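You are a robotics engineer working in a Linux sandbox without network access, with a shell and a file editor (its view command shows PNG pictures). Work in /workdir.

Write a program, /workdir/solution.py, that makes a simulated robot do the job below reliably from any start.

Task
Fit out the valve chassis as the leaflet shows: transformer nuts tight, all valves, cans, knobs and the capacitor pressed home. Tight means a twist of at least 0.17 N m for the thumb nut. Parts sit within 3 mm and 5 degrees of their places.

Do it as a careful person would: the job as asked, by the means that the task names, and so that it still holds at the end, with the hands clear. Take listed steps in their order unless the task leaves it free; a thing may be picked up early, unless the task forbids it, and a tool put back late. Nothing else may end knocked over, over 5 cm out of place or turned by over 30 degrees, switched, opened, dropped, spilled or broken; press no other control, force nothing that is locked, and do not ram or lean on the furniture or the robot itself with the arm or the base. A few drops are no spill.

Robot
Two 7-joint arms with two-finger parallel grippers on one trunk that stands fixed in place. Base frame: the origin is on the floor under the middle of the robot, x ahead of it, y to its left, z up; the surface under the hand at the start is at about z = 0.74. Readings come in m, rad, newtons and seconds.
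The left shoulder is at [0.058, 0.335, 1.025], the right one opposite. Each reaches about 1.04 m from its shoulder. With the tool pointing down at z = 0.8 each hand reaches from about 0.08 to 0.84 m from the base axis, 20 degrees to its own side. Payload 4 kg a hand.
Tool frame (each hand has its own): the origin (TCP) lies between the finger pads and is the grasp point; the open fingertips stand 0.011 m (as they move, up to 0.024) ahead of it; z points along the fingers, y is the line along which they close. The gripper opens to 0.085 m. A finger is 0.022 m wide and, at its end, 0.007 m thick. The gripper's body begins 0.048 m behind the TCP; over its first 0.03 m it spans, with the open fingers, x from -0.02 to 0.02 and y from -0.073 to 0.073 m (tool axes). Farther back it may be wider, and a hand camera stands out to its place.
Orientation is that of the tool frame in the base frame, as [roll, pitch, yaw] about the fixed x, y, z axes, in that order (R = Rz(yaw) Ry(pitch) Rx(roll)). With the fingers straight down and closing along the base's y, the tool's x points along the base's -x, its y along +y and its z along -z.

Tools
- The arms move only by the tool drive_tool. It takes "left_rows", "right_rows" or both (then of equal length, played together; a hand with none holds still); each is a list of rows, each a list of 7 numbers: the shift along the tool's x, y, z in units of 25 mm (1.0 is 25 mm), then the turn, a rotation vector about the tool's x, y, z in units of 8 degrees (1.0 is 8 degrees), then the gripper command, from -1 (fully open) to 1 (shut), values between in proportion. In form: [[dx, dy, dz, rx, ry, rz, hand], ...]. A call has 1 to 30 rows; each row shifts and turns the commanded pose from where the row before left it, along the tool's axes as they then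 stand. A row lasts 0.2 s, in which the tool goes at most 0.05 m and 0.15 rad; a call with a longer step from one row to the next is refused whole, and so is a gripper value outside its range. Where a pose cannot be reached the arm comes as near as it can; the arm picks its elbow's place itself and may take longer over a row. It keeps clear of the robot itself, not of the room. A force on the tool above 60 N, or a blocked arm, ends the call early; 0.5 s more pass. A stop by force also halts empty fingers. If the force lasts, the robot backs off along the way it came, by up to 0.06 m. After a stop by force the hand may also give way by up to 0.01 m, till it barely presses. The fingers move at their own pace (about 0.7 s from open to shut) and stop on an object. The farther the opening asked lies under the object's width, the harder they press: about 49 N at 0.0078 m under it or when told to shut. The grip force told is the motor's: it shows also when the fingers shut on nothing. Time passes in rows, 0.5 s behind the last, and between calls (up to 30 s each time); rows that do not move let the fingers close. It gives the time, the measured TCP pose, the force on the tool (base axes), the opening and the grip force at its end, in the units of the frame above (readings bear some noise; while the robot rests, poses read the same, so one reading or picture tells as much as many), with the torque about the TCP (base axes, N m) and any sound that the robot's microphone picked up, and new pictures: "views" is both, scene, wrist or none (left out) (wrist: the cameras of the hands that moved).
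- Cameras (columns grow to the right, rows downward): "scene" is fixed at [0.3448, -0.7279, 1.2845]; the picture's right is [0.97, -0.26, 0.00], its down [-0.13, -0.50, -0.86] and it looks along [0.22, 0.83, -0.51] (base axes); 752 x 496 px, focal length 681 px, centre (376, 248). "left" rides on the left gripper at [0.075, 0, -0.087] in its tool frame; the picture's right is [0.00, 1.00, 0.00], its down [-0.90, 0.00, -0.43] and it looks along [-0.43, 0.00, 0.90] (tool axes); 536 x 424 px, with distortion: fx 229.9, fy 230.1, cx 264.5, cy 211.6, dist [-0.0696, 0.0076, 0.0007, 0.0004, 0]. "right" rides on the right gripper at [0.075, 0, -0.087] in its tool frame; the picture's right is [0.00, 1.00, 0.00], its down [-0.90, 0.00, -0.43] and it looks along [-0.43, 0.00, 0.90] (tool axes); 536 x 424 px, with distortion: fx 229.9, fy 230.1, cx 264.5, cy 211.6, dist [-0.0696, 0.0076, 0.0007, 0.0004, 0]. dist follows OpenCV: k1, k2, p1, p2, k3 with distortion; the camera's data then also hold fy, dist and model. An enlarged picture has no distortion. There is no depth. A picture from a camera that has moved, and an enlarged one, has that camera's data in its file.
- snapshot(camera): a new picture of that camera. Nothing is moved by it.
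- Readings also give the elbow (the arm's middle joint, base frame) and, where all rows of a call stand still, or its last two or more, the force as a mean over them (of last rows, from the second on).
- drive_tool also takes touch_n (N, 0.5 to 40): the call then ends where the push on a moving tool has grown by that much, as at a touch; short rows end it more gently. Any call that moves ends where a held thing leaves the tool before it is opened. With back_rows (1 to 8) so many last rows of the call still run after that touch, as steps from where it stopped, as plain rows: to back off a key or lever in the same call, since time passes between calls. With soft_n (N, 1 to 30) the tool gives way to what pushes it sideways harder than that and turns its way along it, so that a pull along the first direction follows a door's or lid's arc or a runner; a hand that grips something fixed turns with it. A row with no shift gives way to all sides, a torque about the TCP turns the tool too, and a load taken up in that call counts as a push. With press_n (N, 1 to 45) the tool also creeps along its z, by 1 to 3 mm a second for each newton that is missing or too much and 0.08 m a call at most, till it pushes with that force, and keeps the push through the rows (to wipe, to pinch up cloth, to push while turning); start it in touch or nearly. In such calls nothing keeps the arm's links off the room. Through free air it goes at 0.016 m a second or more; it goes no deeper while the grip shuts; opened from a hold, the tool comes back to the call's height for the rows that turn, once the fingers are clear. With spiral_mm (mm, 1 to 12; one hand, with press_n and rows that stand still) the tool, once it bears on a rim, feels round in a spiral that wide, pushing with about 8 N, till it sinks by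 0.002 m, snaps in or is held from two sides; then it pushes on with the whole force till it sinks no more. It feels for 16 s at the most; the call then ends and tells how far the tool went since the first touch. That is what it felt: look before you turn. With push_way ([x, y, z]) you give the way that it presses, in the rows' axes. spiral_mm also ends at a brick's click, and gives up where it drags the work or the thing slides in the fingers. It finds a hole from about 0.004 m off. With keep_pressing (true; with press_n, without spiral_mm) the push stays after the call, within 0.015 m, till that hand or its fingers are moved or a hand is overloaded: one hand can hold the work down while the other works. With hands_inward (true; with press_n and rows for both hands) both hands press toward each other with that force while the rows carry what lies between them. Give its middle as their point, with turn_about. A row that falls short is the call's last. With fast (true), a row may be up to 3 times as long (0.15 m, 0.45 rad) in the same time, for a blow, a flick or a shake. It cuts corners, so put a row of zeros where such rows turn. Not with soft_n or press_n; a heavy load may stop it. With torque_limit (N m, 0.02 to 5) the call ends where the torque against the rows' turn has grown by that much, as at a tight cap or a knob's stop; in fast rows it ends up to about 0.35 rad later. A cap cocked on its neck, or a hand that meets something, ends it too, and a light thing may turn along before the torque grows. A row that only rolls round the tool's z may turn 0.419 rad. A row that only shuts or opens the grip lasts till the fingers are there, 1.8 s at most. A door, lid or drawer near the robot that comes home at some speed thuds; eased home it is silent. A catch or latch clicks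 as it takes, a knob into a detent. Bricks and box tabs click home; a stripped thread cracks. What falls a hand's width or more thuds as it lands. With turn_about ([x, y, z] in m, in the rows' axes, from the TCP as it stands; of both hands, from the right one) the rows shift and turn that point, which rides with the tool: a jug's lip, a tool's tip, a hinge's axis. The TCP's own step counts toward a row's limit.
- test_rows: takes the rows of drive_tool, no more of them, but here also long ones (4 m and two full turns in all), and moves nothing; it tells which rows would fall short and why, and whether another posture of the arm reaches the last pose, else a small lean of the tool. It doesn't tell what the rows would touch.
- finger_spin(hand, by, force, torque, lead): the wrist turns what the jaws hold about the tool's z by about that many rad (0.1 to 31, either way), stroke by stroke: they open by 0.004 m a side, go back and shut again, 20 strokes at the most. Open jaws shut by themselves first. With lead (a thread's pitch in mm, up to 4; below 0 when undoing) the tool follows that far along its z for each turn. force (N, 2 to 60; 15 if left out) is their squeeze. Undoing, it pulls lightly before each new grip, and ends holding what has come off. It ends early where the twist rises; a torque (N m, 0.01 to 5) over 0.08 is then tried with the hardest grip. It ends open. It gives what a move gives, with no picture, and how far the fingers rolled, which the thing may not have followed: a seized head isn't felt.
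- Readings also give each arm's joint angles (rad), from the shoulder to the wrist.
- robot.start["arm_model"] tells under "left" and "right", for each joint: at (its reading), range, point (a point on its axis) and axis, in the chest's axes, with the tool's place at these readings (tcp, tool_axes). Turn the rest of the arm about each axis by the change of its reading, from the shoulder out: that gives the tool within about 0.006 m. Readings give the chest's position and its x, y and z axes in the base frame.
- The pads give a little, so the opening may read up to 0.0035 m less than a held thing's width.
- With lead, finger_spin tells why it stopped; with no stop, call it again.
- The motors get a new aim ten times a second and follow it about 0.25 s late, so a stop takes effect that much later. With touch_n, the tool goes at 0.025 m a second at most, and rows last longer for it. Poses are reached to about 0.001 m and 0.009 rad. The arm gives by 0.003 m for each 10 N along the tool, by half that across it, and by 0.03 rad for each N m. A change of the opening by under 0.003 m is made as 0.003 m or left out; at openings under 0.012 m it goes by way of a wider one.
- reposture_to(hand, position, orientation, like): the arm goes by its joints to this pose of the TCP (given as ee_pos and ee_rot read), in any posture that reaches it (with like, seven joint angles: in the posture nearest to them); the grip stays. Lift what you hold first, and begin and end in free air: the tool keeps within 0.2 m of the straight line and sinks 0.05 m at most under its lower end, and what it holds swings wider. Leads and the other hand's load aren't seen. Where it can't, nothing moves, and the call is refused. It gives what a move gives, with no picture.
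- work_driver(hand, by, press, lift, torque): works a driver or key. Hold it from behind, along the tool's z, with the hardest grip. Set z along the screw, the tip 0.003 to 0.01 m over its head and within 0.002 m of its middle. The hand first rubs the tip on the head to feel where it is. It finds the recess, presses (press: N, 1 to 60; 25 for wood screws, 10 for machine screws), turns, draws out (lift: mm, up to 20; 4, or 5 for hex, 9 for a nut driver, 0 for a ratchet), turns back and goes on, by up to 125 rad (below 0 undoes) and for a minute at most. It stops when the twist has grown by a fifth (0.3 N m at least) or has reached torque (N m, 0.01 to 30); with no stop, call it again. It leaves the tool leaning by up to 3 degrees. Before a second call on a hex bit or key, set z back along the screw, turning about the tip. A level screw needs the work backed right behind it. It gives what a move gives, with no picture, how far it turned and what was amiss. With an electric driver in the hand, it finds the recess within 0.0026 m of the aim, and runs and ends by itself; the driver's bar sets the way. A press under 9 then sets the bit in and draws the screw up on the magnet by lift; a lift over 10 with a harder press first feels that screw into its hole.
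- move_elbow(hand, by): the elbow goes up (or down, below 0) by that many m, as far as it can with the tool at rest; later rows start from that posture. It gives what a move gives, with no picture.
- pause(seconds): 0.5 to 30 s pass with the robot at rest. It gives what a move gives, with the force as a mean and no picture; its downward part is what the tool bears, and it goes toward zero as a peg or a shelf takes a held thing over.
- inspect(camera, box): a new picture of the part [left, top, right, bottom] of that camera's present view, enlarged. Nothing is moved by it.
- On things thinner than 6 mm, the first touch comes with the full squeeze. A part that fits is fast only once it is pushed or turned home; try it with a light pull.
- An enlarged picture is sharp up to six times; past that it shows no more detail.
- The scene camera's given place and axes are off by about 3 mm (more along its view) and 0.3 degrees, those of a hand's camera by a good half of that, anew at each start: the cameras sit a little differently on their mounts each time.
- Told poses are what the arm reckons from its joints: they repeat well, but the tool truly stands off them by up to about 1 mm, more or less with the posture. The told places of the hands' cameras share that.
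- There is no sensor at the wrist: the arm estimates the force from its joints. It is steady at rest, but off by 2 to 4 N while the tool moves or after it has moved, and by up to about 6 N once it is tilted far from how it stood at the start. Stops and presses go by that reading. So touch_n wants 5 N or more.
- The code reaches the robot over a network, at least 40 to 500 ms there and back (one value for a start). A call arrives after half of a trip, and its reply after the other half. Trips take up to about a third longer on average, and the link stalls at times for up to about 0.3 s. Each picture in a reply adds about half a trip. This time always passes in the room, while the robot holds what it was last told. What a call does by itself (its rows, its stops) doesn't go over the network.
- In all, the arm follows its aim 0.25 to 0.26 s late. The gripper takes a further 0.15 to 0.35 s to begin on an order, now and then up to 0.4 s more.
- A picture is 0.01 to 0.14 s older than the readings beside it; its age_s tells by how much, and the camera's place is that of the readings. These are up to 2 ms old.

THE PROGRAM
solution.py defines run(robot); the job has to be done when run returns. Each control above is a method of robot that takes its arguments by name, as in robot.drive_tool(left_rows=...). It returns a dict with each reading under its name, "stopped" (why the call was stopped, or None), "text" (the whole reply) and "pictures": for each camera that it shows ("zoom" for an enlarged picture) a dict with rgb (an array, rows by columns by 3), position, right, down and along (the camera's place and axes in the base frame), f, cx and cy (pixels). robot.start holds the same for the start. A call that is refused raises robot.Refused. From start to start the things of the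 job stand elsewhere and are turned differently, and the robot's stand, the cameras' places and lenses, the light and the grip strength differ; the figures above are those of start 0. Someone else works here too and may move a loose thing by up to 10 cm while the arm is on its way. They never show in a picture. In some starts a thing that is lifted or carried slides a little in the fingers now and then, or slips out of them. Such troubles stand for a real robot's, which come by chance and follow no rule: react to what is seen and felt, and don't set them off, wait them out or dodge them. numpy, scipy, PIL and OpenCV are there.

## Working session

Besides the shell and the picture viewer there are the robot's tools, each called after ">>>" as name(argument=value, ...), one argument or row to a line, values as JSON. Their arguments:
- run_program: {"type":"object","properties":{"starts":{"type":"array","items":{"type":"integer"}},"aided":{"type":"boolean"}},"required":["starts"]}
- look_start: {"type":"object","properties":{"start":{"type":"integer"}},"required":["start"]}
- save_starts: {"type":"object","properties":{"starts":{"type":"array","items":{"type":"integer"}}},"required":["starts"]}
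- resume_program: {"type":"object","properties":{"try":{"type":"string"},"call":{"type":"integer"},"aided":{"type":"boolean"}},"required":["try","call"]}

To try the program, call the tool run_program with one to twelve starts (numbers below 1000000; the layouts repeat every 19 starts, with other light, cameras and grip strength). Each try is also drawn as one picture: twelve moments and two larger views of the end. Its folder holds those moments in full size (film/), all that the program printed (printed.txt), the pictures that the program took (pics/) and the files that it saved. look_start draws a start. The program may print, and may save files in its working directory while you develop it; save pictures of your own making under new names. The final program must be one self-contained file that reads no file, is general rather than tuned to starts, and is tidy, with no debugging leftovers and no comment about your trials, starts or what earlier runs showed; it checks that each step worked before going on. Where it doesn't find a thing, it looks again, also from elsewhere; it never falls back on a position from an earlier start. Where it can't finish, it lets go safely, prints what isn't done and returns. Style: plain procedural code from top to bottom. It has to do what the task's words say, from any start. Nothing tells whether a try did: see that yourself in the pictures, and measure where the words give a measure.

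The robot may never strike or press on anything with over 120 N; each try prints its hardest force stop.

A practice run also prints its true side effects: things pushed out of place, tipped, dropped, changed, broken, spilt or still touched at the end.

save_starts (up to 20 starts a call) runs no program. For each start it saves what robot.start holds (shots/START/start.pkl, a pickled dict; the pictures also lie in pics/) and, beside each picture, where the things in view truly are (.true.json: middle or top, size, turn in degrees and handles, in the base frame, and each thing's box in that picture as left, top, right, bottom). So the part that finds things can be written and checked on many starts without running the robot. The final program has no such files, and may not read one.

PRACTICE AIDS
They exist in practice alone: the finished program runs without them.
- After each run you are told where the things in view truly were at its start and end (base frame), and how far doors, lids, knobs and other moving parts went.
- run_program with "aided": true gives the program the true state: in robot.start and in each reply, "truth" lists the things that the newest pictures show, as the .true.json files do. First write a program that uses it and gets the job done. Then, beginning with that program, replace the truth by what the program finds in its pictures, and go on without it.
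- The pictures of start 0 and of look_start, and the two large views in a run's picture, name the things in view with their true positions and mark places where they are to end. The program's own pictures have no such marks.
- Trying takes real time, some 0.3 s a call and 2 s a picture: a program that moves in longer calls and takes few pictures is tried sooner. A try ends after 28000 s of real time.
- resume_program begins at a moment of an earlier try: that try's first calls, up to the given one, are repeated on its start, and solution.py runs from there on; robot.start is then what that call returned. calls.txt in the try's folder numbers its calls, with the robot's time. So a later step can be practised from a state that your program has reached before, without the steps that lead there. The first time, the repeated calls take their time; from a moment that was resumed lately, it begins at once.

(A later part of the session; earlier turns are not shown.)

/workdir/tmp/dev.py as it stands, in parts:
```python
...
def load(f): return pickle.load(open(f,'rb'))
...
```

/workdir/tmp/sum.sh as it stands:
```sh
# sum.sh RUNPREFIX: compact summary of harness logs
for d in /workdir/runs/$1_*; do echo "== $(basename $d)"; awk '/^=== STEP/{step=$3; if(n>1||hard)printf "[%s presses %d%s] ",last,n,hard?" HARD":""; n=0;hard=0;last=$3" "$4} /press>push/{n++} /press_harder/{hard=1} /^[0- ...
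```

>>> run_program(
  starts=[360,361,362,363,364,365,366,367,368,369,370,371],
  aided=true,
)

```text
start 360: the program ran to its end; ended at 1270 s after 436 calls; force stops 0; side effects: none; picture: runs/042_start360/film.png
truly, at the start (base frame, m): valve chassis middle [0.558, -0.012, 0.785], turned -1.0 degrees; mains transformer middle [0.662, 0.139, 0.758], turned -10.0 degrees; small valve middle [0.786, -0.412, 0.749], turned -64.0 degrees; small valve middle [0.853, -0.354, 0.749], turned 161.0 degrees; small valve middle [0.755, -0.36, 0.749], turned 134.0 degrees; tall valve middle [0.768, -0.028, 0.751], turned -118.0 degrees; tall valve middle [0.656, -0.482, 0.751], turned -77.0 degrees; tall valve middle [0.68, -0.335, 0.785], turned -90.0 degrees; large valve middle [0.484, -0.303, 0.755], turned 121.0 degrees; copper coil can middle [0.445, 0.136, 0.753], turned -153.0 degrees; copper coil can middle [0.746, 0.397, 0.753], turned 55.0 degrees; smoothing capacitor middle [0.785, 0.277, 0.755], turned -22.0 degrees; screening can middle [0.782, -0.313, 0.753], turned -168.0 degrees; screening can middle [0.671, -0.143, 0.753], turned -156.0 degrees; screening can middle [0.785, -0.202, 0.753], turned -87.0 degrees; control knob middle [0.509, 0.368, 0.749], turned 64.0 degrees
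truly, at the end (base frame, m): valve chassis middle [0.558, -0.012, 0.785], turned -1.0 degrees; mains transformer middle [0.45, 0.016, 0.804], turned 179.0 degrees; small valve middle [0.517, -0.013, 0.813], turned -129.0 degrees; small valve middle [0.677, -0.017, 0.813], turned -114.0 degrees; small valve middle [0.597, -0.015, 0.813], turned -99.0 degrees; tall valve middle [0.678, 0.037, 0.824], turned -110.0 degrees; tall valve middle [0.629, 0.038, 0.824], turned -99.0 degrees; tall valve middle [0.579, 0.039, 0.824], turned -51.0 degrees; large valve middle [0.52, 0.041, 0.832], turned -99.0 degrees; copper coil can middle [0.637, -0.016, 0.816], turned -121.0 degrees; copper coil can middle [0.557, -0.014, 0.816], turned 117.0 degrees; smoothing capacitor middle [0.448, -0.063, 0.82], turned 130.0 degrees; screening can middle [0.517, -0.013, 0.816], turned -151.0 degrees; screening can middle [0.597, -0.015, 0.816], turned -167.0 degrees; control knob middle [0.656, -0.071, 0.799], turned 97.0 degrees; control knob middle [0.576, -0.069, 0.799], turned 62.0 degrees

start 361: the program ran to its end; ended at 1145 s after 425 calls; force stops 0; side effects: none; picture: runs/042_start361/film.png
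truly, at the start (base frame, m): valve chassis middle [0.501, 0.113, 0.785], turned -25.0 degrees; mains transformer middle [0.465, 0.385, 0.758], turned 105.0 degrees; small valve middle [0.691, -0.149, 0.749], turned -67.0 degrees; small valve middle [0.557, -0.062, 0.749], turned -121.0 degrees; small valve middle [0.492, -0.157, 0.749], turned 144.0 degrees; tall valve middle [0.636, -0.053, 0.751], turned 53.0 degrees; tall valve middle [0.769, 0.176, 0.751], turned -60.0 degrees; tall valve middle [0.749, -0.289, 0.751], turned 79.0 degrees; large valve middle [0.707, -0.202, 0.755], turned -34.0 degrees; copper coil can middle [0.594, 0.305, 0.753], turned -7.0 degrees; copper coil can middle [0.527, 0.346, 0.753], turned -176.0 degrees; smoothing capacitor middle [0.688, 0.335, 0.755], turned 72.0 degrees; screening can middle [0.755, -0.054, 0.753], turned 115.0 degrees; screening can middle [0.824, -0.148, 0.753], turned -110.0 degrees; screening can middle [0.724, 0.049, 0.753], turned 45.0 degrees; control knob middle [0.821, 0.428, 0.749], turned -37.0 degrees
truly, at the end (base frame, m): valve chassis middle [0.501, 0.113, 0.785], turned -25.0 degrees; mains transformer middle [0.414, 0.182, 0.804], turned 154.0 degrees; small valve middle [0.609, 0.061, 0.813], turned -138.0 degrees; small valve middle [0.536, 0.095, 0.813], turned 133.0 degrees; small valve middle [0.464, 0.129, 0.813], turned 162.0 degrees; tall valve middle [0.632, 0.11, 0.824], turned -105.0 degrees; tall valve middle [0.586, 0.131, 0.824], turned -112.0 degrees; tall valve middle [0.541, 0.152, 0.824], turned -93.0 degrees; large valve middle [0.488, 0.177, 0.832], turned 177.0 degrees; copper coil can middle [0.5, 0.112, 0.816], turned 94.0 degrees; copper coil can middle [0.573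, 0.078, 0.816], turned -157.0 degrees; smoothing capacitor middle [0.38, 0.11, 0.82], turned 140.0 degrees; screening can middle [0.536, 0.095, 0.816], turned 125.0 degrees; screening can middle [0.609, 0.061, 0.816], turned -149.0 degrees; screening can middle [0.464, 0.129, 0.816], turned 126.0 degrees; control knob middle [0.568, 0.019, 0.799], turned -28.0 degrees

start 362: the program ran to its end; ended at 1297 s after 460 calls; force stops 0; side effects: none; picture: runs/042_start362/film.png
truly, at the start (base frame, m): valve chassis middle [0.495, 0.169, 0.785], turned 6.0 degrees; mains transformer middle [0.744, 0.549, 0.758], turned 105.0 degrees; small valve middle [0.618, -0.305, 0.749], turned 53.0 degrees; small valve middle [0.781, -0.007, 0.749], turned -94.0 degrees; small valve middle [0.785, -0.235, 0.749], turned 27.0 degrees; tall valve middle [0.535, -0.308, 0.751], turned -122.0 degrees; tall valve middle [0.704, -0.236, 0.751], turned -101.0 degrees; tall valve middle [0.487, -0.031, 0.751], turned -112.0 degrees; large valve middle [0.4, -0.117, 0.755], turned -84.0 degrees; copper coil can middle [0.478, 0.433, 0.753], turned 34.0 degrees; copper coil can middle [0.724, 0.232, 0.753], turned -10.0 degrees; smoothing capacitor middle [0.689, 0.425, 0.755], turned -84.0 degrees; screening can middle [0.723, -0.341, 0.753], turned -126.0 degrees; screening can middle [0.492, -0.131, 0.753], turned 143.0 degrees; screening can middle [0.724, -0.157, 0.753], turned -143.0 degrees; control knob middle [0.5, 0.346, 0.749], turned -28.0 degrees
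truly, at the end (base frame, m): valve chassis middle [0.494, 0.17, 0.785], turned 6.0 degrees; mains transformer middle [0.384, 0.185, 0.804], turned -174.0 degrees; small valve middle [0.454, 0.164, 0.813], turned -122.0 degrees; small valve middle [0.534, 0.172, 0.813], turned -92.0 degrees; small valve middle [0.613, 0.18, 0.813], turned -96.0 degrees; tall valve middle [0.607, 0.234, 0.824], turned -88.0 degrees; tall valve middle [0.508, 0.223, 0.824], turned -77.0 degrees; tall valve middle [0.558, 0.229, 0.824], turned -77.0 degrees; large valve middle [0.45, 0.217, 0.832], turned 163.0 degrees; copper coil can middle [0.574, 0.176, 0.816], turned 135.0 degrees; copper coil can middle [0.494, 0.168, 0.816], turned 126.0 degrees; smoothing capacitor middle [0.392, 0.105, 0.82], turned 146.0 degrees; screening can middle [0.534, 0.172, 0.816], turned -144.0 degrees; screening can middle [0.454, 0.163, 0.816], turned 141.0 degrees; screening can middle [0.613, 0.18, 0.816], turned -130.0 degrees; control knob middle [0.599, 0.123, 0.799], turned -158.0 degrees
Setback: the jaws did not close on a knob.

start 363: the program ran to its end; ended at 1274 s after 464 calls; force stops 0; side effects: none; picture: runs/042_start363/film.png
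truly, at the start (base frame, m): valve chassis middle [0.59, 0.1, 0.785], turned -90.0 degrees; mains transformer middle [0.681, 0.383, 0.758], turned -94.0 degrees; small valve middle [0.414, -0.037, 0.749], turned 122.0 degrees; small valve middle [0.717, 0.057, 0.749], turned 85.0 degrees; small valve middle [0.721, -0.113, 0.749], turned 119.0 degrees; tall valve middle [0.719, -0.041, 0.751], turned 75.0 degrees; tall valve middle [0.64, -0.393, 0.751], turned -79.0 degrees; tall valve middle [0.746, -0.206, 0.751], turned 93.0 degrees; large valve middle [0.404, 0.023, 0.755], turned 138.0 degrees; copper coil can middle [0.656, 0.458, 0.753], turned -173.0 degrees; copper coil can middle [0.458, 0.171, 0.753], turned 87.0 degrees; smoothing capacitor middle [0.734, 0.177, 0.755], turned 32.0 degrees; screening can middle [0.4, -0.341, 0.753], turned -150.0 degrees; screening can middle [0.825, -0.268, 0.753], turned 0.0 degrees; screening can middle [0.81, -0.137, 0.753], turned -41.0 degrees; control knob middle [0.547, 0.592, 0.749], turned -58.0 degrees
truly, at the end (base frame, m): valve chassis middle [0.59, 0.1, 0.785], turned -90.0 degrees; mains transformer middle [0.615, 0.208, 0.804], turned -90.0 degrees; small valve middle [0.588, 0.14, 0.813], turned -83.0 degrees; small valve middle [0.588, 0.06, 0.813], turned -96.0 degrees; tall valve middle [0.642, -0.02, 0.824], turned -101.0 degrees; tall valve middle [0.642, 0.08, 0.824], turned -112.0 degrees; tall valve middle [0.642, 0.03, 0.824], turned -112.0 degrees; large valve middle [0.641, 0.138, 0.832], turned -82.0 degrees; copper coil can middle [0.588, 0.02, 0.816], turned 150.0 degrees; copper coil can middle [0.588, 0.1, 0.816], turned -162.0 degrees; smoothing capacitor middle [0.536,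 0.208, 0.82], turned 135.0 degrees; screening can middle [0.588, 0.06, 0.816], turned -133.0 degrees; screening can middle [0.588, 0.14, 0.816], turned -105.0 degrees; screening can middle [0.588, -0.02, 0.816], turned -117.0 degrees; control knob middle [0.533, 0.08, 0.799], turned -78.0 degrees; control knob middle [0.533, 0.0, 0.799], turned -52.0 degrees
Setback: the small valve is no longer where it was.

start 364: the program ran to its end; ended at 1272 s after 457 calls; force stops 0; side effects: none; picture: runs/042_start364/film.png
truly, at the start (base frame, m): valve chassis middle [0.647, -0.003, 0.785], turned -106.0 degrees; mains transformer middle [0.694, 0.471, 0.758], turned 85.0 degrees; small valve middle [0.789, -0.361, 0.749], turned 99.0 degrees; small valve middle [0.482, 0.009, 0.749], turned -173.0 degrees; small valve middle [0.72, -0.434, 0.749], turned 142.0 degrees; tall valve middle [0.506, -0.183, 0.751], turned -16.0 degrees; tall valve middle [0.75, -0.474, 0.751], turned -149.0 degrees; tall valve middle [0.75, -0.326, 0.751], turned -118.0 degrees; large valve middle [0.814, -0.461, 0.755], turned -124.0 degrees; copper coil can middle [0.715, 0.395, 0.753], turned 64.0 degrees; copper coil can middle [0.392, 0.246, 0.753], turned 61.0 degrees; smoothing capacitor middle [0.609, 0.183, 0.756], turned -66.0 degrees; screening can middle [0.447, -0.332, 0.753], turned -64.0 degrees; screening can middle [0.75, -0.225, 0.753], turned 78.0 degrees; screening can middle [0.527, -0.504, 0.753], turned -41.0 degrees; control knob middle [0.478, 0.264, 0.749], turned 0.0 degrees
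truly, at the end (base frame, m): valve chassis middle [0.647, -0.003, 0.785], turned -106.0 degrees; mains transformer middle [0.701, 0.094, 0.804], turned 74.0 degrees; small valve middle [0.612, -0.118, 0.813], turned 127.0 degrees; small valve middle [0.634, -0.041, 0.813], turned 127.0 degrees; small valve middle [0.655, 0.036, 0.813], turned -143.0 degrees; tall valve middle [0.691, -0.036, 0.824], turned 154.0 degrees; tall valve middle [0.664, -0.132, 0.824], turned -128.0 degrees; tall valve middle [0.677, -0.084, 0.824], turned -143.0 degrees; large valve middle [0.706, 0.021, 0.832], turned -98.0 degrees; copper coil can middle [0.645, -0.002, 0.816], turned 158.0 degrees; copper coil can middle [0.623, -0.079, 0.816], turned 147.0 degrees; smoothing capacitor middle [0.622, 0.116, 0.82], turned 12.0 degrees; screening can middle [0.634, -0.041, 0.816], turned -120.0 degrees; screening can middle [0.613, -0.118, 0.816], turned -135.0 degrees; screening can middle [0.655, 0.036, 0.816], turned -120.0 degrees; control knob middle [0.586, -0.007, 0.799], turned -51.0 degrees

start 365: the program ran to its end; ended at 1144 s after 429 calls; force stops 0; side effects: none; picture: runs/042_start365/film.png
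truly, at the start (base frame, m): valve chassis middle [0.432, 0.127, 0.785], turned -144.0 degrees; mains transformer middle [0.748, 0.517, 0.758], turned -109.0 degrees; small valve middle [0.727, 0.031, 0.749], turned 84.0 degrees; small valve middle [0.506, -0.24, 0.749], turned 171.0 degrees; small valve middle [0.756, -0.163, 0.749], turned 78.0 degrees; tall valve middle [0.68, -0.164, 0.751], turned -163.0 degrees; tall valve middle [0.699, -0.292, 0.751], turned 64.0 degrees; tall valve middle [0.765, -0.248, 0.751], turned 64.0 degrees; large valve middle [0.457, -0.141, 0.755], turned -2.0 degrees; copper coil can middle [0.733, 0.267, 0.753], turned 149.0 degrees; copper coil can middle [0.724, 0.358, 0.753], turned -118.0 degrees; smoothing capacitor middle [0.72, 0.149, 0.755], turned 12.0 degrees; screening can middle [0.669, -0.405, 0.753], turned 119.0 degrees; screening can middle [0.65, -0.007, 0.753], turned -135.0 degrees; screening can middle [0.753, -0.037, 0.753], turned 78.0 degrees; control knob middle [0.636, 0.538, 0.749], turned -100.0 degrees
truly, at the end (base frame, m): valve chassis middle [0.432, 0.127, 0.785], turned -144.0 degrees; mains transformer middle [0.535, 0.169, 0.804], turned 36.0 degrees; small valve middle [0.334, 0.057, 0.813], turned -166.0 degrees; small valve middle [0.463, 0.152, 0.813], turned -178.0 degrees; tall valve middle [0.366, 0.014, 0.824], turned -76.0 degrees; tall valve middle [0.447, 0.073, 0.824], turned -77.0 degrees; tall valve middle [0.406, 0.043, 0.824], turned -69.0 degrees; large valve middle [0.494, 0.106, 0.832], turned 164.0 degrees; copper coil can middle [0.366, 0.081, 0.816], turned 97.0 degrees; copper coil can middle [0.431, 0.128, 0.816], turned 156.0 degrees; smoothing capacitor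 middle [0.487, 0.233, 0.82], turned 123.0 degrees; screening can middle [0.399, 0.105, 0.816], turned -129.0 degrees; screening can middle [0.463, 0.152, 0.816], turned -114.0 degrees; screening can middle [0.334, 0.057, 0.816], turned 170.0 degrees; control knob middle [0.318, 0.114, 0.799], turned -103.0 degrees; control knob middle [0.382, 0.161, 0.799], turned 46.0 degrees

start 366: the program ran to its end; ended at 1203 s after 411 calls; force stops 0; side effects: none; picture: runs/042_start366/film.png
truly, at the start (base frame, m): valve chassis middle [0.499, 0.186, 0.785], turned 80.0 degrees; mains transformer middle [0.722, 0.63, 0.758], turned -38.0 degrees; small valve middle [0.57, -0.307, 0.749], turned 157.0 degrees; small valve middle [0.67, 0.072, 0.749], turned 130.0 degrees; small valve middle [0.652, 0.012, 0.749], turned 66.0 degrees; tall valve middle [0.492, -0.013, 0.751], turned -88.0 degrees; tall valve middle [0.726, 0.161, 0.751], turned 36.0 degrees; tall valve middle [0.831, -0.216, 0.751], turned 46.0 degrees; large valve middle [0.83, -0.292, 0.755], turned -40.0 degrees; copper coil can middle [0.645, 0.129, 0.753], turned 31.0 degrees; copper coil can middle [0.68, 0.461, 0.753], turned -177.0 degrees; smoothing capacitor middle [0.665, 0.539, 0.755], turned -23.0 degrees; screening can middle [0.353, -0.038, 0.753], turned -18.0 degrees; screening can middle [0.655, -0.369, 0.753], turned 81.0 degrees; screening can middle [0.767, -0.038, 0.753], turned 63.0 degrees; control knob middle [0.651, 0.222, 0.749], turned -141.0 degrees
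truly, at the end (base frame, m): valve chassis middle [0.499, 0.186, 0.785], turned 80.0 degrees; mains transformer middle [0.454, 0.085, 0.804], turned 80.0 degrees; small valve middle [0.523, 0.304, 0.813], turned -66.0 degrees; small valve middle [0.494, 0.146, 0.813], turned 132.0 degrees; small valve middle [0.508, 0.225, 0.813], turned -77.0 degrees; tall valve middle [0.451, 0.215, 0.824], turned -123.0 degrees; tall valve middle [0.47, 0.313, 0.824], turned 176.0 degrees; tall valve middle [0.46, 0.264, 0.824], turned -78.0 degrees; large valve middle [0.441, 0.158, 0.832], turned -160.0 degrees; copper coil can middle [0.501, 0.186, 0.816], turned 155.0 degrees; copper coil can middle [0.515, 0.264, 0.816], turned 138.0 degrees; smoothing capacitor middle [0.532, 0.07, 0.82], turned 124.0 degrees; screening can middle [0.508, 0.225, 0.816], turned -101.0 degrees; screening can middle [0.494, 0.146, 0.816], turned -116.0 degrees; screening can middle [0.523, 0.304, 0.816], turned -110.0 degrees; control knob middle [0.559, 0.195, 0.799], turned -142.0 degrees

start 367: the program ran to its end; ended at 1167 s after 409 calls; force stops 0; side effects: none; picture: runs/042_start367/film.png
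truly, at the start (base frame, m): valve chassis middle [0.519, 0.024, 0.785], turned -3.0 degrees; mains transformer middle [0.846, 0.338, 0.758], turned 90.0 degrees; small valve middle [0.659, -0.169, 0.749], turned 101.0 degrees; small valve middle [0.477, -0.116, 0.749], turned -175.0 degrees; small valve middle [0.495, -0.217, 0.749], turned -42.0 degrees; tall valve middle [0.593, -0.461, 0.751], turned 32.0 degrees; tall valve middle [0.699, -0.427, 0.751], turned -139.0 degrees; tall valve middle [0.495, -0.27, 0.751], turned 145.0 degrees; large valve middle [0.769, -0.176, 0.755], turned 27.0 degrees; copper coil can middle [0.514, 0.315, 0.753], turned 88.0 degrees; copper coil can middle [0.485, 0.185, 0.753], turned 57.0 degrees; smoothing capacitor middle [0.371, 0.236, 0.755], turned -135.0 degrees; screening can middle [0.831, -0.334, 0.753], turned -48.0 degrees; screening can middle [0.717, -0.306, 0.753], turned 161.0 degrees; screening can middle [0.738, -0.08, 0.753], turned 157.0 degrees; control knob middle [0.769, 0.009, 0.749], turned -29.0 degrees
truly, at the end (base frame, m): valve chassis middle [0.518, 0.023, 0.785], turned -3.0 degrees; mains transformer middle [0.412, 0.055, 0.804], turned 177.0 degrees; small valve middle [0.478, 0.023, 0.813], turned -129.0 degrees; small valve middle [0.558, 0.019, 0.813], turned 169.0 degrees; small valve middle [0.638, 0.015, 0.813], turned -116.0 degrees; tall valve middle [0.541, 0.074, 0.824], turned -101.0 degrees; tall valve middle [0.591, 0.072, 0.824], turned -101.0 degrees; tall valve middle [0.641, 0.069, 0.824], turned -75.0 degrees; large valve middle [0.482, 0.078, 0.832], turned -93.0 degrees; copper coil can middle [0.598, 0.017, 0.816], turned 56.0 degrees; copper coil can middle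 [0.518, 0.021, 0.816], turned 115.0 degrees; smoothing capacitor middle [0.408, -0.025, 0.82], turned -131.0 degrees; screening can middle [0.638, 0.015, 0.816], turned -135.0 degrees; screening can middle [0.478, 0.023, 0.816], turned -153.0 degrees; screening can middle [0.558, 0.019, 0.816], turned -168.0 degrees; control knob middle [0.615, -0.039, 0.799], turned -92.0 degrees

start 368: the program ran to its end; ended at 1308 s after 434 calls; force stops 0; side effects: none; picture: runs/042_start368/film.png
truly, at the start (base frame, m): valve chassis middle [0.514, 0.19, 0.785], turned -3.0 degrees; mains transformer middle [0.745, 0.612, 0.758], turned -2.0 degrees; small valve middle [0.555, 0.061, 0.749], turned 50.0 degrees; small valve middle [0.486, -0.133, 0.749], turned 118.0 degrees; small valve middle [0.699, -0.213, 0.749], turned -18.0 degrees; tall valve middle [0.739, -0.041, 0.751], turned 79.0 degrees; tall valve middle [0.551, -0.32, 0.751], turned -23.0 degrees; tall valve middle [0.501, -0.066, 0.751], turned 60.0 degrees; large valve middle [0.853, -0.223, 0.755], turned -138.0 degrees; copper coil can middle [0.483, 0.349, 0.753], turned -15.0 degrees; copper coil can middle [0.707, 0.238, 0.753], turned -106.0 degrees; smoothing capacitor middle [0.673, 0.524, 0.755], turned -35.0 degrees; screening can middle [0.616, 0.039, 0.753], turned 71.0 degrees; screening can middle [0.825, -0.126, 0.753], turned 41.0 degrees; screening can middle [0.618, -0.346, 0.753], turned -49.0 degrees; control knob middle [0.737, 0.35, 0.749], turned -79.0 degrees
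truly, at the end (base frame, m): valve chassis middle [0.514, 0.19, 0.785], turned -3.0 degrees; mains transformer middle [0.407, 0.222, 0.804], turned -3.0 degrees; small valve middle [0.474, 0.19, 0.813], turned -130.0 degrees; small valve middle [0.553, 0.186, 0.813], turned -85.0 degrees; small valve middle [0.634, 0.182, 0.813], turned -116.0 degrees; tall valve middle [0.636, 0.236, 0.824], turned -60.0 degrees; tall valve middle [0.537, 0.241, 0.824], turned -86.0 degrees; tall valve middle [0.586, 0.239, 0.824], turned -70.0 degrees; large valve middle [0.479, 0.244, 0.832], turned -96.0 degrees; copper coil can middle [0.514, 0.188, 0.816], turned 118.0 degrees; copper coil can middle [0.594, 0.184, 0.816], turned -157.0 degrees; smoothing capacitor middle [0.403, 0.141, 0.82], turned 147.0 degrees; screening can middle [0.554, 0.186, 0.816], turned -153.0 degrees; screening can middle [0.634, 0.182, 0.816], turned -138.0 degrees; screening can middle [0.474, 0.19, 0.816], turned -153.0 degrees; control knob middle [0.611, 0.128, 0.799], turned -69.0 degrees

start 369: the program ran to its end; ended at 1302 s after 438 calls; force stops 0; side effects: none; picture: runs/042_start369/film.png
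truly, at the start (base frame, m): valve chassis middle [0.59, 0.0, 0.785], turned -90.0 degrees; mains transformer middle [0.708, 0.21, 0.758], turned -154.0 degrees; small valve middle [0.725, -0.153, 0.749], turned -34.0 degrees; small valve middle [0.751, -0.298, 0.749], turned -12.0 degrees; small valve middle [0.711, -0.328, 0.749], turned -38.0 degrees; tall valve middle [0.747, -0.429, 0.751], turned 155.0 degrees; tall valve middle [0.762, -0.04, 0.751], turned 8.0 degrees; tall valve middle [0.8, -0.269, 0.751], turned 161.0 degrees; large valve middle [0.373, -0.309, 0.755], turned -26.0 degrees; copper coil can middle [0.521, 0.204, 0.753], turned -29.0 degrees; copper coil can middle [0.517, 0.45, 0.753], turned 175.0 degrees; smoothing capacitor middle [0.716, 0.32, 0.755], turned -10.0 degrees; screening can middle [0.737, 0.051, 0.753], turned 93.0 degrees; screening can middle [0.747, -0.1, 0.753], turned -77.0 degrees; screening can middle [0.751, -0.353, 0.753], turned 10.0 degrees; control knob middle [0.752, 0.381, 0.749], turned -47.0 degrees
truly, at the end (base frame, m): valve chassis middle [0.59, 0.001, 0.785], turned -90.0 degrees; mains transformer middle [0.616, 0.109, 0.804], turned -91.0 degrees; small valve middle [0.588, 0.041, 0.813], turned -98.0 degrees; small valve middle [0.587, -0.038, 0.813], turned -98.0 degrees; small valve middle [0.587, -0.119, 0.813], turned 142.0 degrees; tall valve middle [0.642, -0.019, 0.824], turned -113.0 degrees; tall valve middle [0.642, -0.069, 0.824], turned 112.0 degrees; tall valve middle [0.641, -0.119, 0.824], turned -140.0 degrees; large valve middle [0.642, 0.039, 0.832], turned -110.0 degrees; copper coil can middle [0.588, -0.079, 0.816], turned 160.0 degrees; copper coil can middle [0.588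, 0.001, 0.816], turned 164.0 degrees; smoothing capacitor middle [0.536, 0.11, 0.82], turned 135.0 degrees; screening can middle [0.587, -0.119, 0.816], turned 119.0 degrees; screening can middle [0.588, -0.039, 0.816], turned -117.0 degrees; screening can middle [0.588, 0.041, 0.816], turned -120.0 degrees; control knob middle [0.532, -0.098, 0.799], turned -32.0 degrees

start 370: the program ran to its end; ended at 1251 s after 416 calls; force stops 0; side effects: none; picture: runs/042_start370/film.png
truly, at the start (base frame, m): valve chassis middle [0.558, 0.105, 0.785], turned -99.0 degrees; mains transformer middle [0.759, 0.478, 0.758], turned -23.0 degrees; small valve middle [0.719, -0.045, 0.749], turned 99.0 degrees; small valve middle [0.77, -0.335, 0.749], turned 61.0 degrees; small valve middle [0.499, -0.239, 0.749], turned -87.0 degrees; tall valve middle [0.838, -0.3, 0.751], turned 7.0 degrees; tall valve middle [0.733, 0.067, 0.751], turned -18.0 degrees; tall valve middle [0.753, -0.142, 0.751], turned -79.0 degrees; large valve middle [0.494, -0.295, 0.755], turned 88.0 degrees; copper coil can middle [0.728, 0.231, 0.753], turned 75.0 degrees; copper coil can middle [0.491, 0.442, 0.753], turned 16.0 degrees; smoothing capacitor middle [0.668, 0.369, 0.755], turned -65.0 degrees; screening can middle [0.689, -0.105, 0.753], turned 64.0 degrees; screening can middle [0.786, -0.198, 0.753], turned 167.0 degrees; screening can middle [0.785, -0.275, 0.753], turned -10.0 degrees; control knob middle [0.585, 0.558, 0.749], turned 104.0 degrees
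truly, at the end (base frame, m): valve chassis middle [0.558, 0.105, 0.785], turned -99.0 degrees; mains transformer middle [0.6, 0.207, 0.804], turned 81.0 degrees; small valve middle [0.538, -0.013, 0.813], turned -97.0 degrees; small valve middle [0.55, 0.066, 0.813], turned -79.0 degrees; small valve middle [0.562, 0.145, 0.813], turned -91.0 degrees; tall valve middle [0.591, -0.022, 0.824], turned -112.0 degrees; tall valve middle [0.598, 0.028, 0.824], turned 162.0 degrees; tall valve middle [0.606, 0.077, 0.824], turned -120.0 degrees; large valve middle [0.615, 0.135, 0.832], turned -135.0 degrees; copper coil can middle [0.556, 0.105, 0.816], turned 158.0 degrees; copper coil can middle [0.544, 0.026, 0.816], turned 140.0 degrees; smoothing capacitor middle [0.52, 0.219, 0.82], turned 142.0 degrees; screening can middle [0.538, -0.013, 0.816], turned -130.0 degrees; screening can middle [0.562, 0.145, 0.816], turned -114.0 degrees; screening can middle [0.55, 0.066, 0.816], turned -111.0 degrees; control knob middle [0.499, 0.094, 0.799], turned 91.0 degrees

start 371: the program ran to its end; ended at 1187 s after 430 calls; force stops 0; side effects: none; picture: runs/042_start371/film.png
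truly, at the start (base frame, m): valve chassis middle [0.467, 0.119, 0.785], turned 49.0 degrees; mains transformer middle [0.67, 0.511, 0.758], turned 90.0 degrees; small valve middle [0.706, -0.346, 0.749], turned 91.0 degrees; small valve middle [0.709, -0.003, 0.749], turned 63.0 degrees; small valve middle [0.758, -0.303, 0.749], turned 65.0 degrees; tall valve middle [0.748, -0.185, 0.751], turned -133.0 degrees; tall valve middle [0.487, -0.267, 0.751], turned -146.0 degrees; tall valve middle [0.633, -0.373, 0.751], turned -163.0 degrees; large valve middle [0.842, -0.218, 0.755], turned 134.0 degrees; copper coil can middle [0.862, 0.419, 0.753], turned -27.0 degrees; copper coil can middle [0.689, 0.306, 0.753], turned 123.0 degrees; smoothing capacitor middle [0.478, 0.542, 0.755], turned 42.0 degrees; screening can middle [0.731, 0.153, 0.753], turned -75.0 degrees; screening can middle [0.471, -0.102, 0.753], turned 93.0 degrees; screening can middle [0.704, -0.249, 0.769], turned -97.0 degrees; control knob middle [0.716, 0.413, 0.749], turned -75.0 degrees
truly, at the end (base frame, m): valve chassis middle [0.467, 0.119, 0.785], turned 49.0 degrees; mains transformer middle [0.377, 0.054, 0.804], turned 49.0 degrees; small valve middle [0.442, 0.088, 0.813], turned -93.0 degrees; small valve middle [0.494, 0.148, 0.813], turned -94.0 degrees; tall valve middle [0.473, 0.207, 0.824], turned -63.0 degrees; tall valve middle [0.506, 0.244, 0.824], turned -63.0 degrees; tall valve middle [0.44, 0.169, 0.824], turned -64.0 degrees; large valve middle [0.403, 0.125, 0.832], turned -94.0 degrees; copper coil can middle [0.521, 0.179, 0.816], turned 76.0 degrees; copper coil can middle [0.468, 0.118, 0.816], turned 120.0 degrees; smoothing capacitor middle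 [0.437, 0.002, 0.82], turned 139.0 degrees; screening can middle [0.547, 0.209, 0.816], turned 169.0 degrees; screening can middle [0.494, 0.148, 0.816], turned -116.0 degrees; screening can middle [0.442, 0.088, 0.816], turned -15.0 degrees; control knob middle [0.523, 0.097, 0.799], turned -111.0 degrees; control knob middle [0.575, 0.158, 0.799], turned 125.0 degrees
```

```bash
cd /workdir && ls && cat build.sh && bash tmp/sum.sh 042 | tail -60; grep -c "'heard': '[^']*pop" runs/042*/log.txt
```

```text
__pycache__
build.sh
data
exp
pics
runs
shots
solution.py
src
start0
tmp
#!/bin/bash
cd /workdir
if [ -n "$1" ]; then cat $(ls src/*.py | grep -v 90_run) "$@" > solution.py; else cat src/*.py > solution.py; fi
python3 -m py_compile solution.py
== 042_start360
[3 capacitor presses 2] [4 large presses 2] [5 tall presses 2] [6 tall presses 2] [7 tall presses 2] [8 small presses 2] [9 small presses 2] [10 small presses 2] [11 screening presses 2] [12 screening presses 2] [13 screening presses 2] [14 coil presses 2] [15 coil presses 2] [16 knob presses 2] 
  END real 1537 sim 1269.6
== 042_start361
[3 capacitor presses 4 HARD] [4 large presses 2] [5 tall presses 2] [6 tall presses 2] [7 tall presses 2] [8 small presses 2] [9 small presses 2] [10 small presses 2] [11 screening presses 2] [12 screening presses 4 HARD] [13 screening presses 2] [14 coil presses 4 HARD] [15 coil presses 2] [16 knob presses 2] 
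  END real 1441 sim 1144.6
== 042_start362
[3 capacitor presses 2] [4 large presses 2] [5 tall presses 2] [6 tall presses 2] [7 tall presses 2] [8 small presses 2] [9 small presses 2] [10 small presses 2] [11 screening presses 2] [12 screening presses 4 HARD] [13 screening presses 2] [14 coil presses 2] [15 coil presses 2] [16 knob presses 2] 
  step 17 knob call 415 t 1221.4: !!! TROUBLE the jaws did not close on a knob
  END real 1570 sim 1297.3
== 042_start363
[3 capacitor presses 4 HARD] [4 large presses 2] [5 tall presses 2] [6 tall presses 2] [7 tall presses 2] [8 small presses 2] [9 small presses 2] 
  step 10 small call 240 t 820.8: !!! TROUBLE the small valve is no longer where it was
[10 small presses 2] [11 screening presses 2] [12 screening presses 2] [13 screening presses 4 HARD] [14 coil presses 2] [15 coil presses 2] [16 knob presses 2] 
  END real 1559 sim 1273.8
== 042_start364
[3 capacitor presses 4 HARD] [4 large presses 2] [5 tall presses 2] [6 tall presses 2] [7 tall presses 2] [8 small presses 2] [9 small presses 6] [10 small presses 2] [11 screening presses 2] [12 screening presses 2] [13 screening presses 4 HARD] [14 coil presses 8 HARD] [15 coil presses 2] [16 knob presses 2] 
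  END real 1605 sim 1271.8
== 042_start365
[3 capacitor presses 2] [4 large presses 2] [5 tall presses 2] [6 tall presses 2] [7 tall presses 2] [8 small presses 2] [9 small presses 2] [10 small presses 2] [11 screening presses 2] [12 screening presses 2] [13 screening presses 2] [14 coil presses 2] [15 coil presses 2] [16 knob presses 2] 
  END real 1397 sim 1144.2
== 042_start366
[3 capacitor presses 2] [4 large presses 2] [5 tall presses 2] [6 tall presses 2] [7 tall presses 2] [8 small presses 2] [9 small presses 2] [10 small presses 2] [11 screening presses 2] [12 screening presses 2] [13 screening presses 2] [14 coil presses 2] [15 coil presses 2] [16 knob presses 2] 
  END real 1449 sim 1202.5
== 042_start367
[3 capacitor presses 2] [4 large presses 2] [5 tall presses 2] [6 tall presses 2] [7 tall presses 2] [8 small presses 2] [9 small presses 2] [10 small presses 2] [11 screening presses 2] [12 screening presses 2] [13 screening presses 4 HARD] [14 coil presses 2] [15 coil presses 2] [16 knob presses 2] 
  END real 1447 sim 1167.2
== 042_start368
[3 capacitor presses 2] [4 large presses 2] [5 tall presses 2] [6 tall presses 2] [7 tall presses 2] [8 small presses 2] [9 small presses 2] [10 small presses 2] [11 screening presses 2] [12 screening presses 2] [13 screening presses 2] [14 coil presses 2] [15 coil presses 2] [16 knob presses 2] 
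  END real 1645 sim 1308.2
== 042_start369
[3 capacitor presses 2] [4 large presses 2] [5 tall presses 2] [6 tall presses 2] [7 tall presses 2] [8 small presses 2] [9 small presses 2] [10 small presses 2] [11 screening presses 2] [12 screening presses 4 HARD] [13 screening presses 2] [14 coil presses 2] [15 coil presses 2] [16 knob presses 2] 
  END real 1596 sim 1301.9
== 042_start370
[3 capacitor presses 4 HARD] [4 large presses 2] [5 tall presses 2] [6 tall presses 2] [7 tall presses 2] [8 small presses 2] [9 small presses 2] [10 small presses 2] [11 screening presses 2] [12 screening presses 4 HARD] [13 screening presses 4 HARD] [14 coil presses 2] [15 coil presses 2] [16 knob presses 2] 
  END real 1568 sim 1250.3
== 042_start371
[3 capacitor presses 2] [4 large presses 2] [5 tall presses 2] [6 tall presses 2] [7 tall presses 2] [8 small presses 2] [9 small presses 2] [10 small presses 2] [11 screening presses 6 HARD] [12 screening presses 2] [13 screening presses 2] [14 coil presses 2] [15 coil presses 2] [16 knob presses 2] 
  END real 1437 sim 1187.3
runs/042_start360/log.txt:0
runs/042_start361/log.txt:0
runs/042_start362/log.txt:0
runs/042_start363/log.txt:0
runs/042_start364/log.txt:0
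runs/042_start365/log.txt:0
runs/042_start366/log.txt:0
runs/042_start367/log.txt:0
runs/042_start368/log.txt:0
runs/042_start369/log.txt:0
runs/042_start370/log.txt:0
runs/042_start371/log.txt:0
```

```bash
cd /workdir && ./build.sh && wc -l solution.py && awk 'length>120' solution.py | wc -l && grep -n -i "truth\|cfg\|open(\|pickle\|imwrite\|exp/" solution.py | head; ls runs/042_start360 | tail -20; python3 - <<'E'
import glob,pickle
fs=sorted(glob.glob('runs/042_start360/truth*.pkl'))
print(fs[-3:])
for f in fs[-3:]:
    t=pickle.load(open(f,'rb'))
    print(f)
    for x in t:
        if 'screen' in x['name']: print(x['name'],x['centre'],x.get('tilt'))
E
```

```text
1823 solution.py
0
truth278.pkl
truth287.pkl
truth290.pkl
truth301.pkl
truth310.pkl
truth312.pkl
truth325.pkl
truth334.pkl
truth336.pkl
truth349.pkl
truth358.pkl
truth360.pkl
truth372.pkl
truth381.pkl
truth383.pkl
truth396.pkl
truth405.pkl
truth411.pkl
truth420.pkl
truth426.pkl
['runs/042_start360/truth411.pkl', 'runs/042_start360/truth420.pkl', 'runs/042_start360/truth426.pkl']
runs/042_start360/truth411.pkl
screening can [0.517, -0.013, 0.816] 0
screening can [0.597, -0.015, 0.816] 0
screening can [0.677, -0.017, 0.816] 0
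runs/042_start360/truth420.pkl
screening can [0.517, -0.013, 0.816] 0
screening can [0.597, -0.015, 0.816] 0
screening can [0.677, -0.017, 0.816] 0
runs/042_start360/truth426.pkl
screening can [0.517, -0.013, 0.816] 0
screening can [0.597, -0.015, 0.816] 0
screening can [0.677, -0.017, 0.816] 0
```

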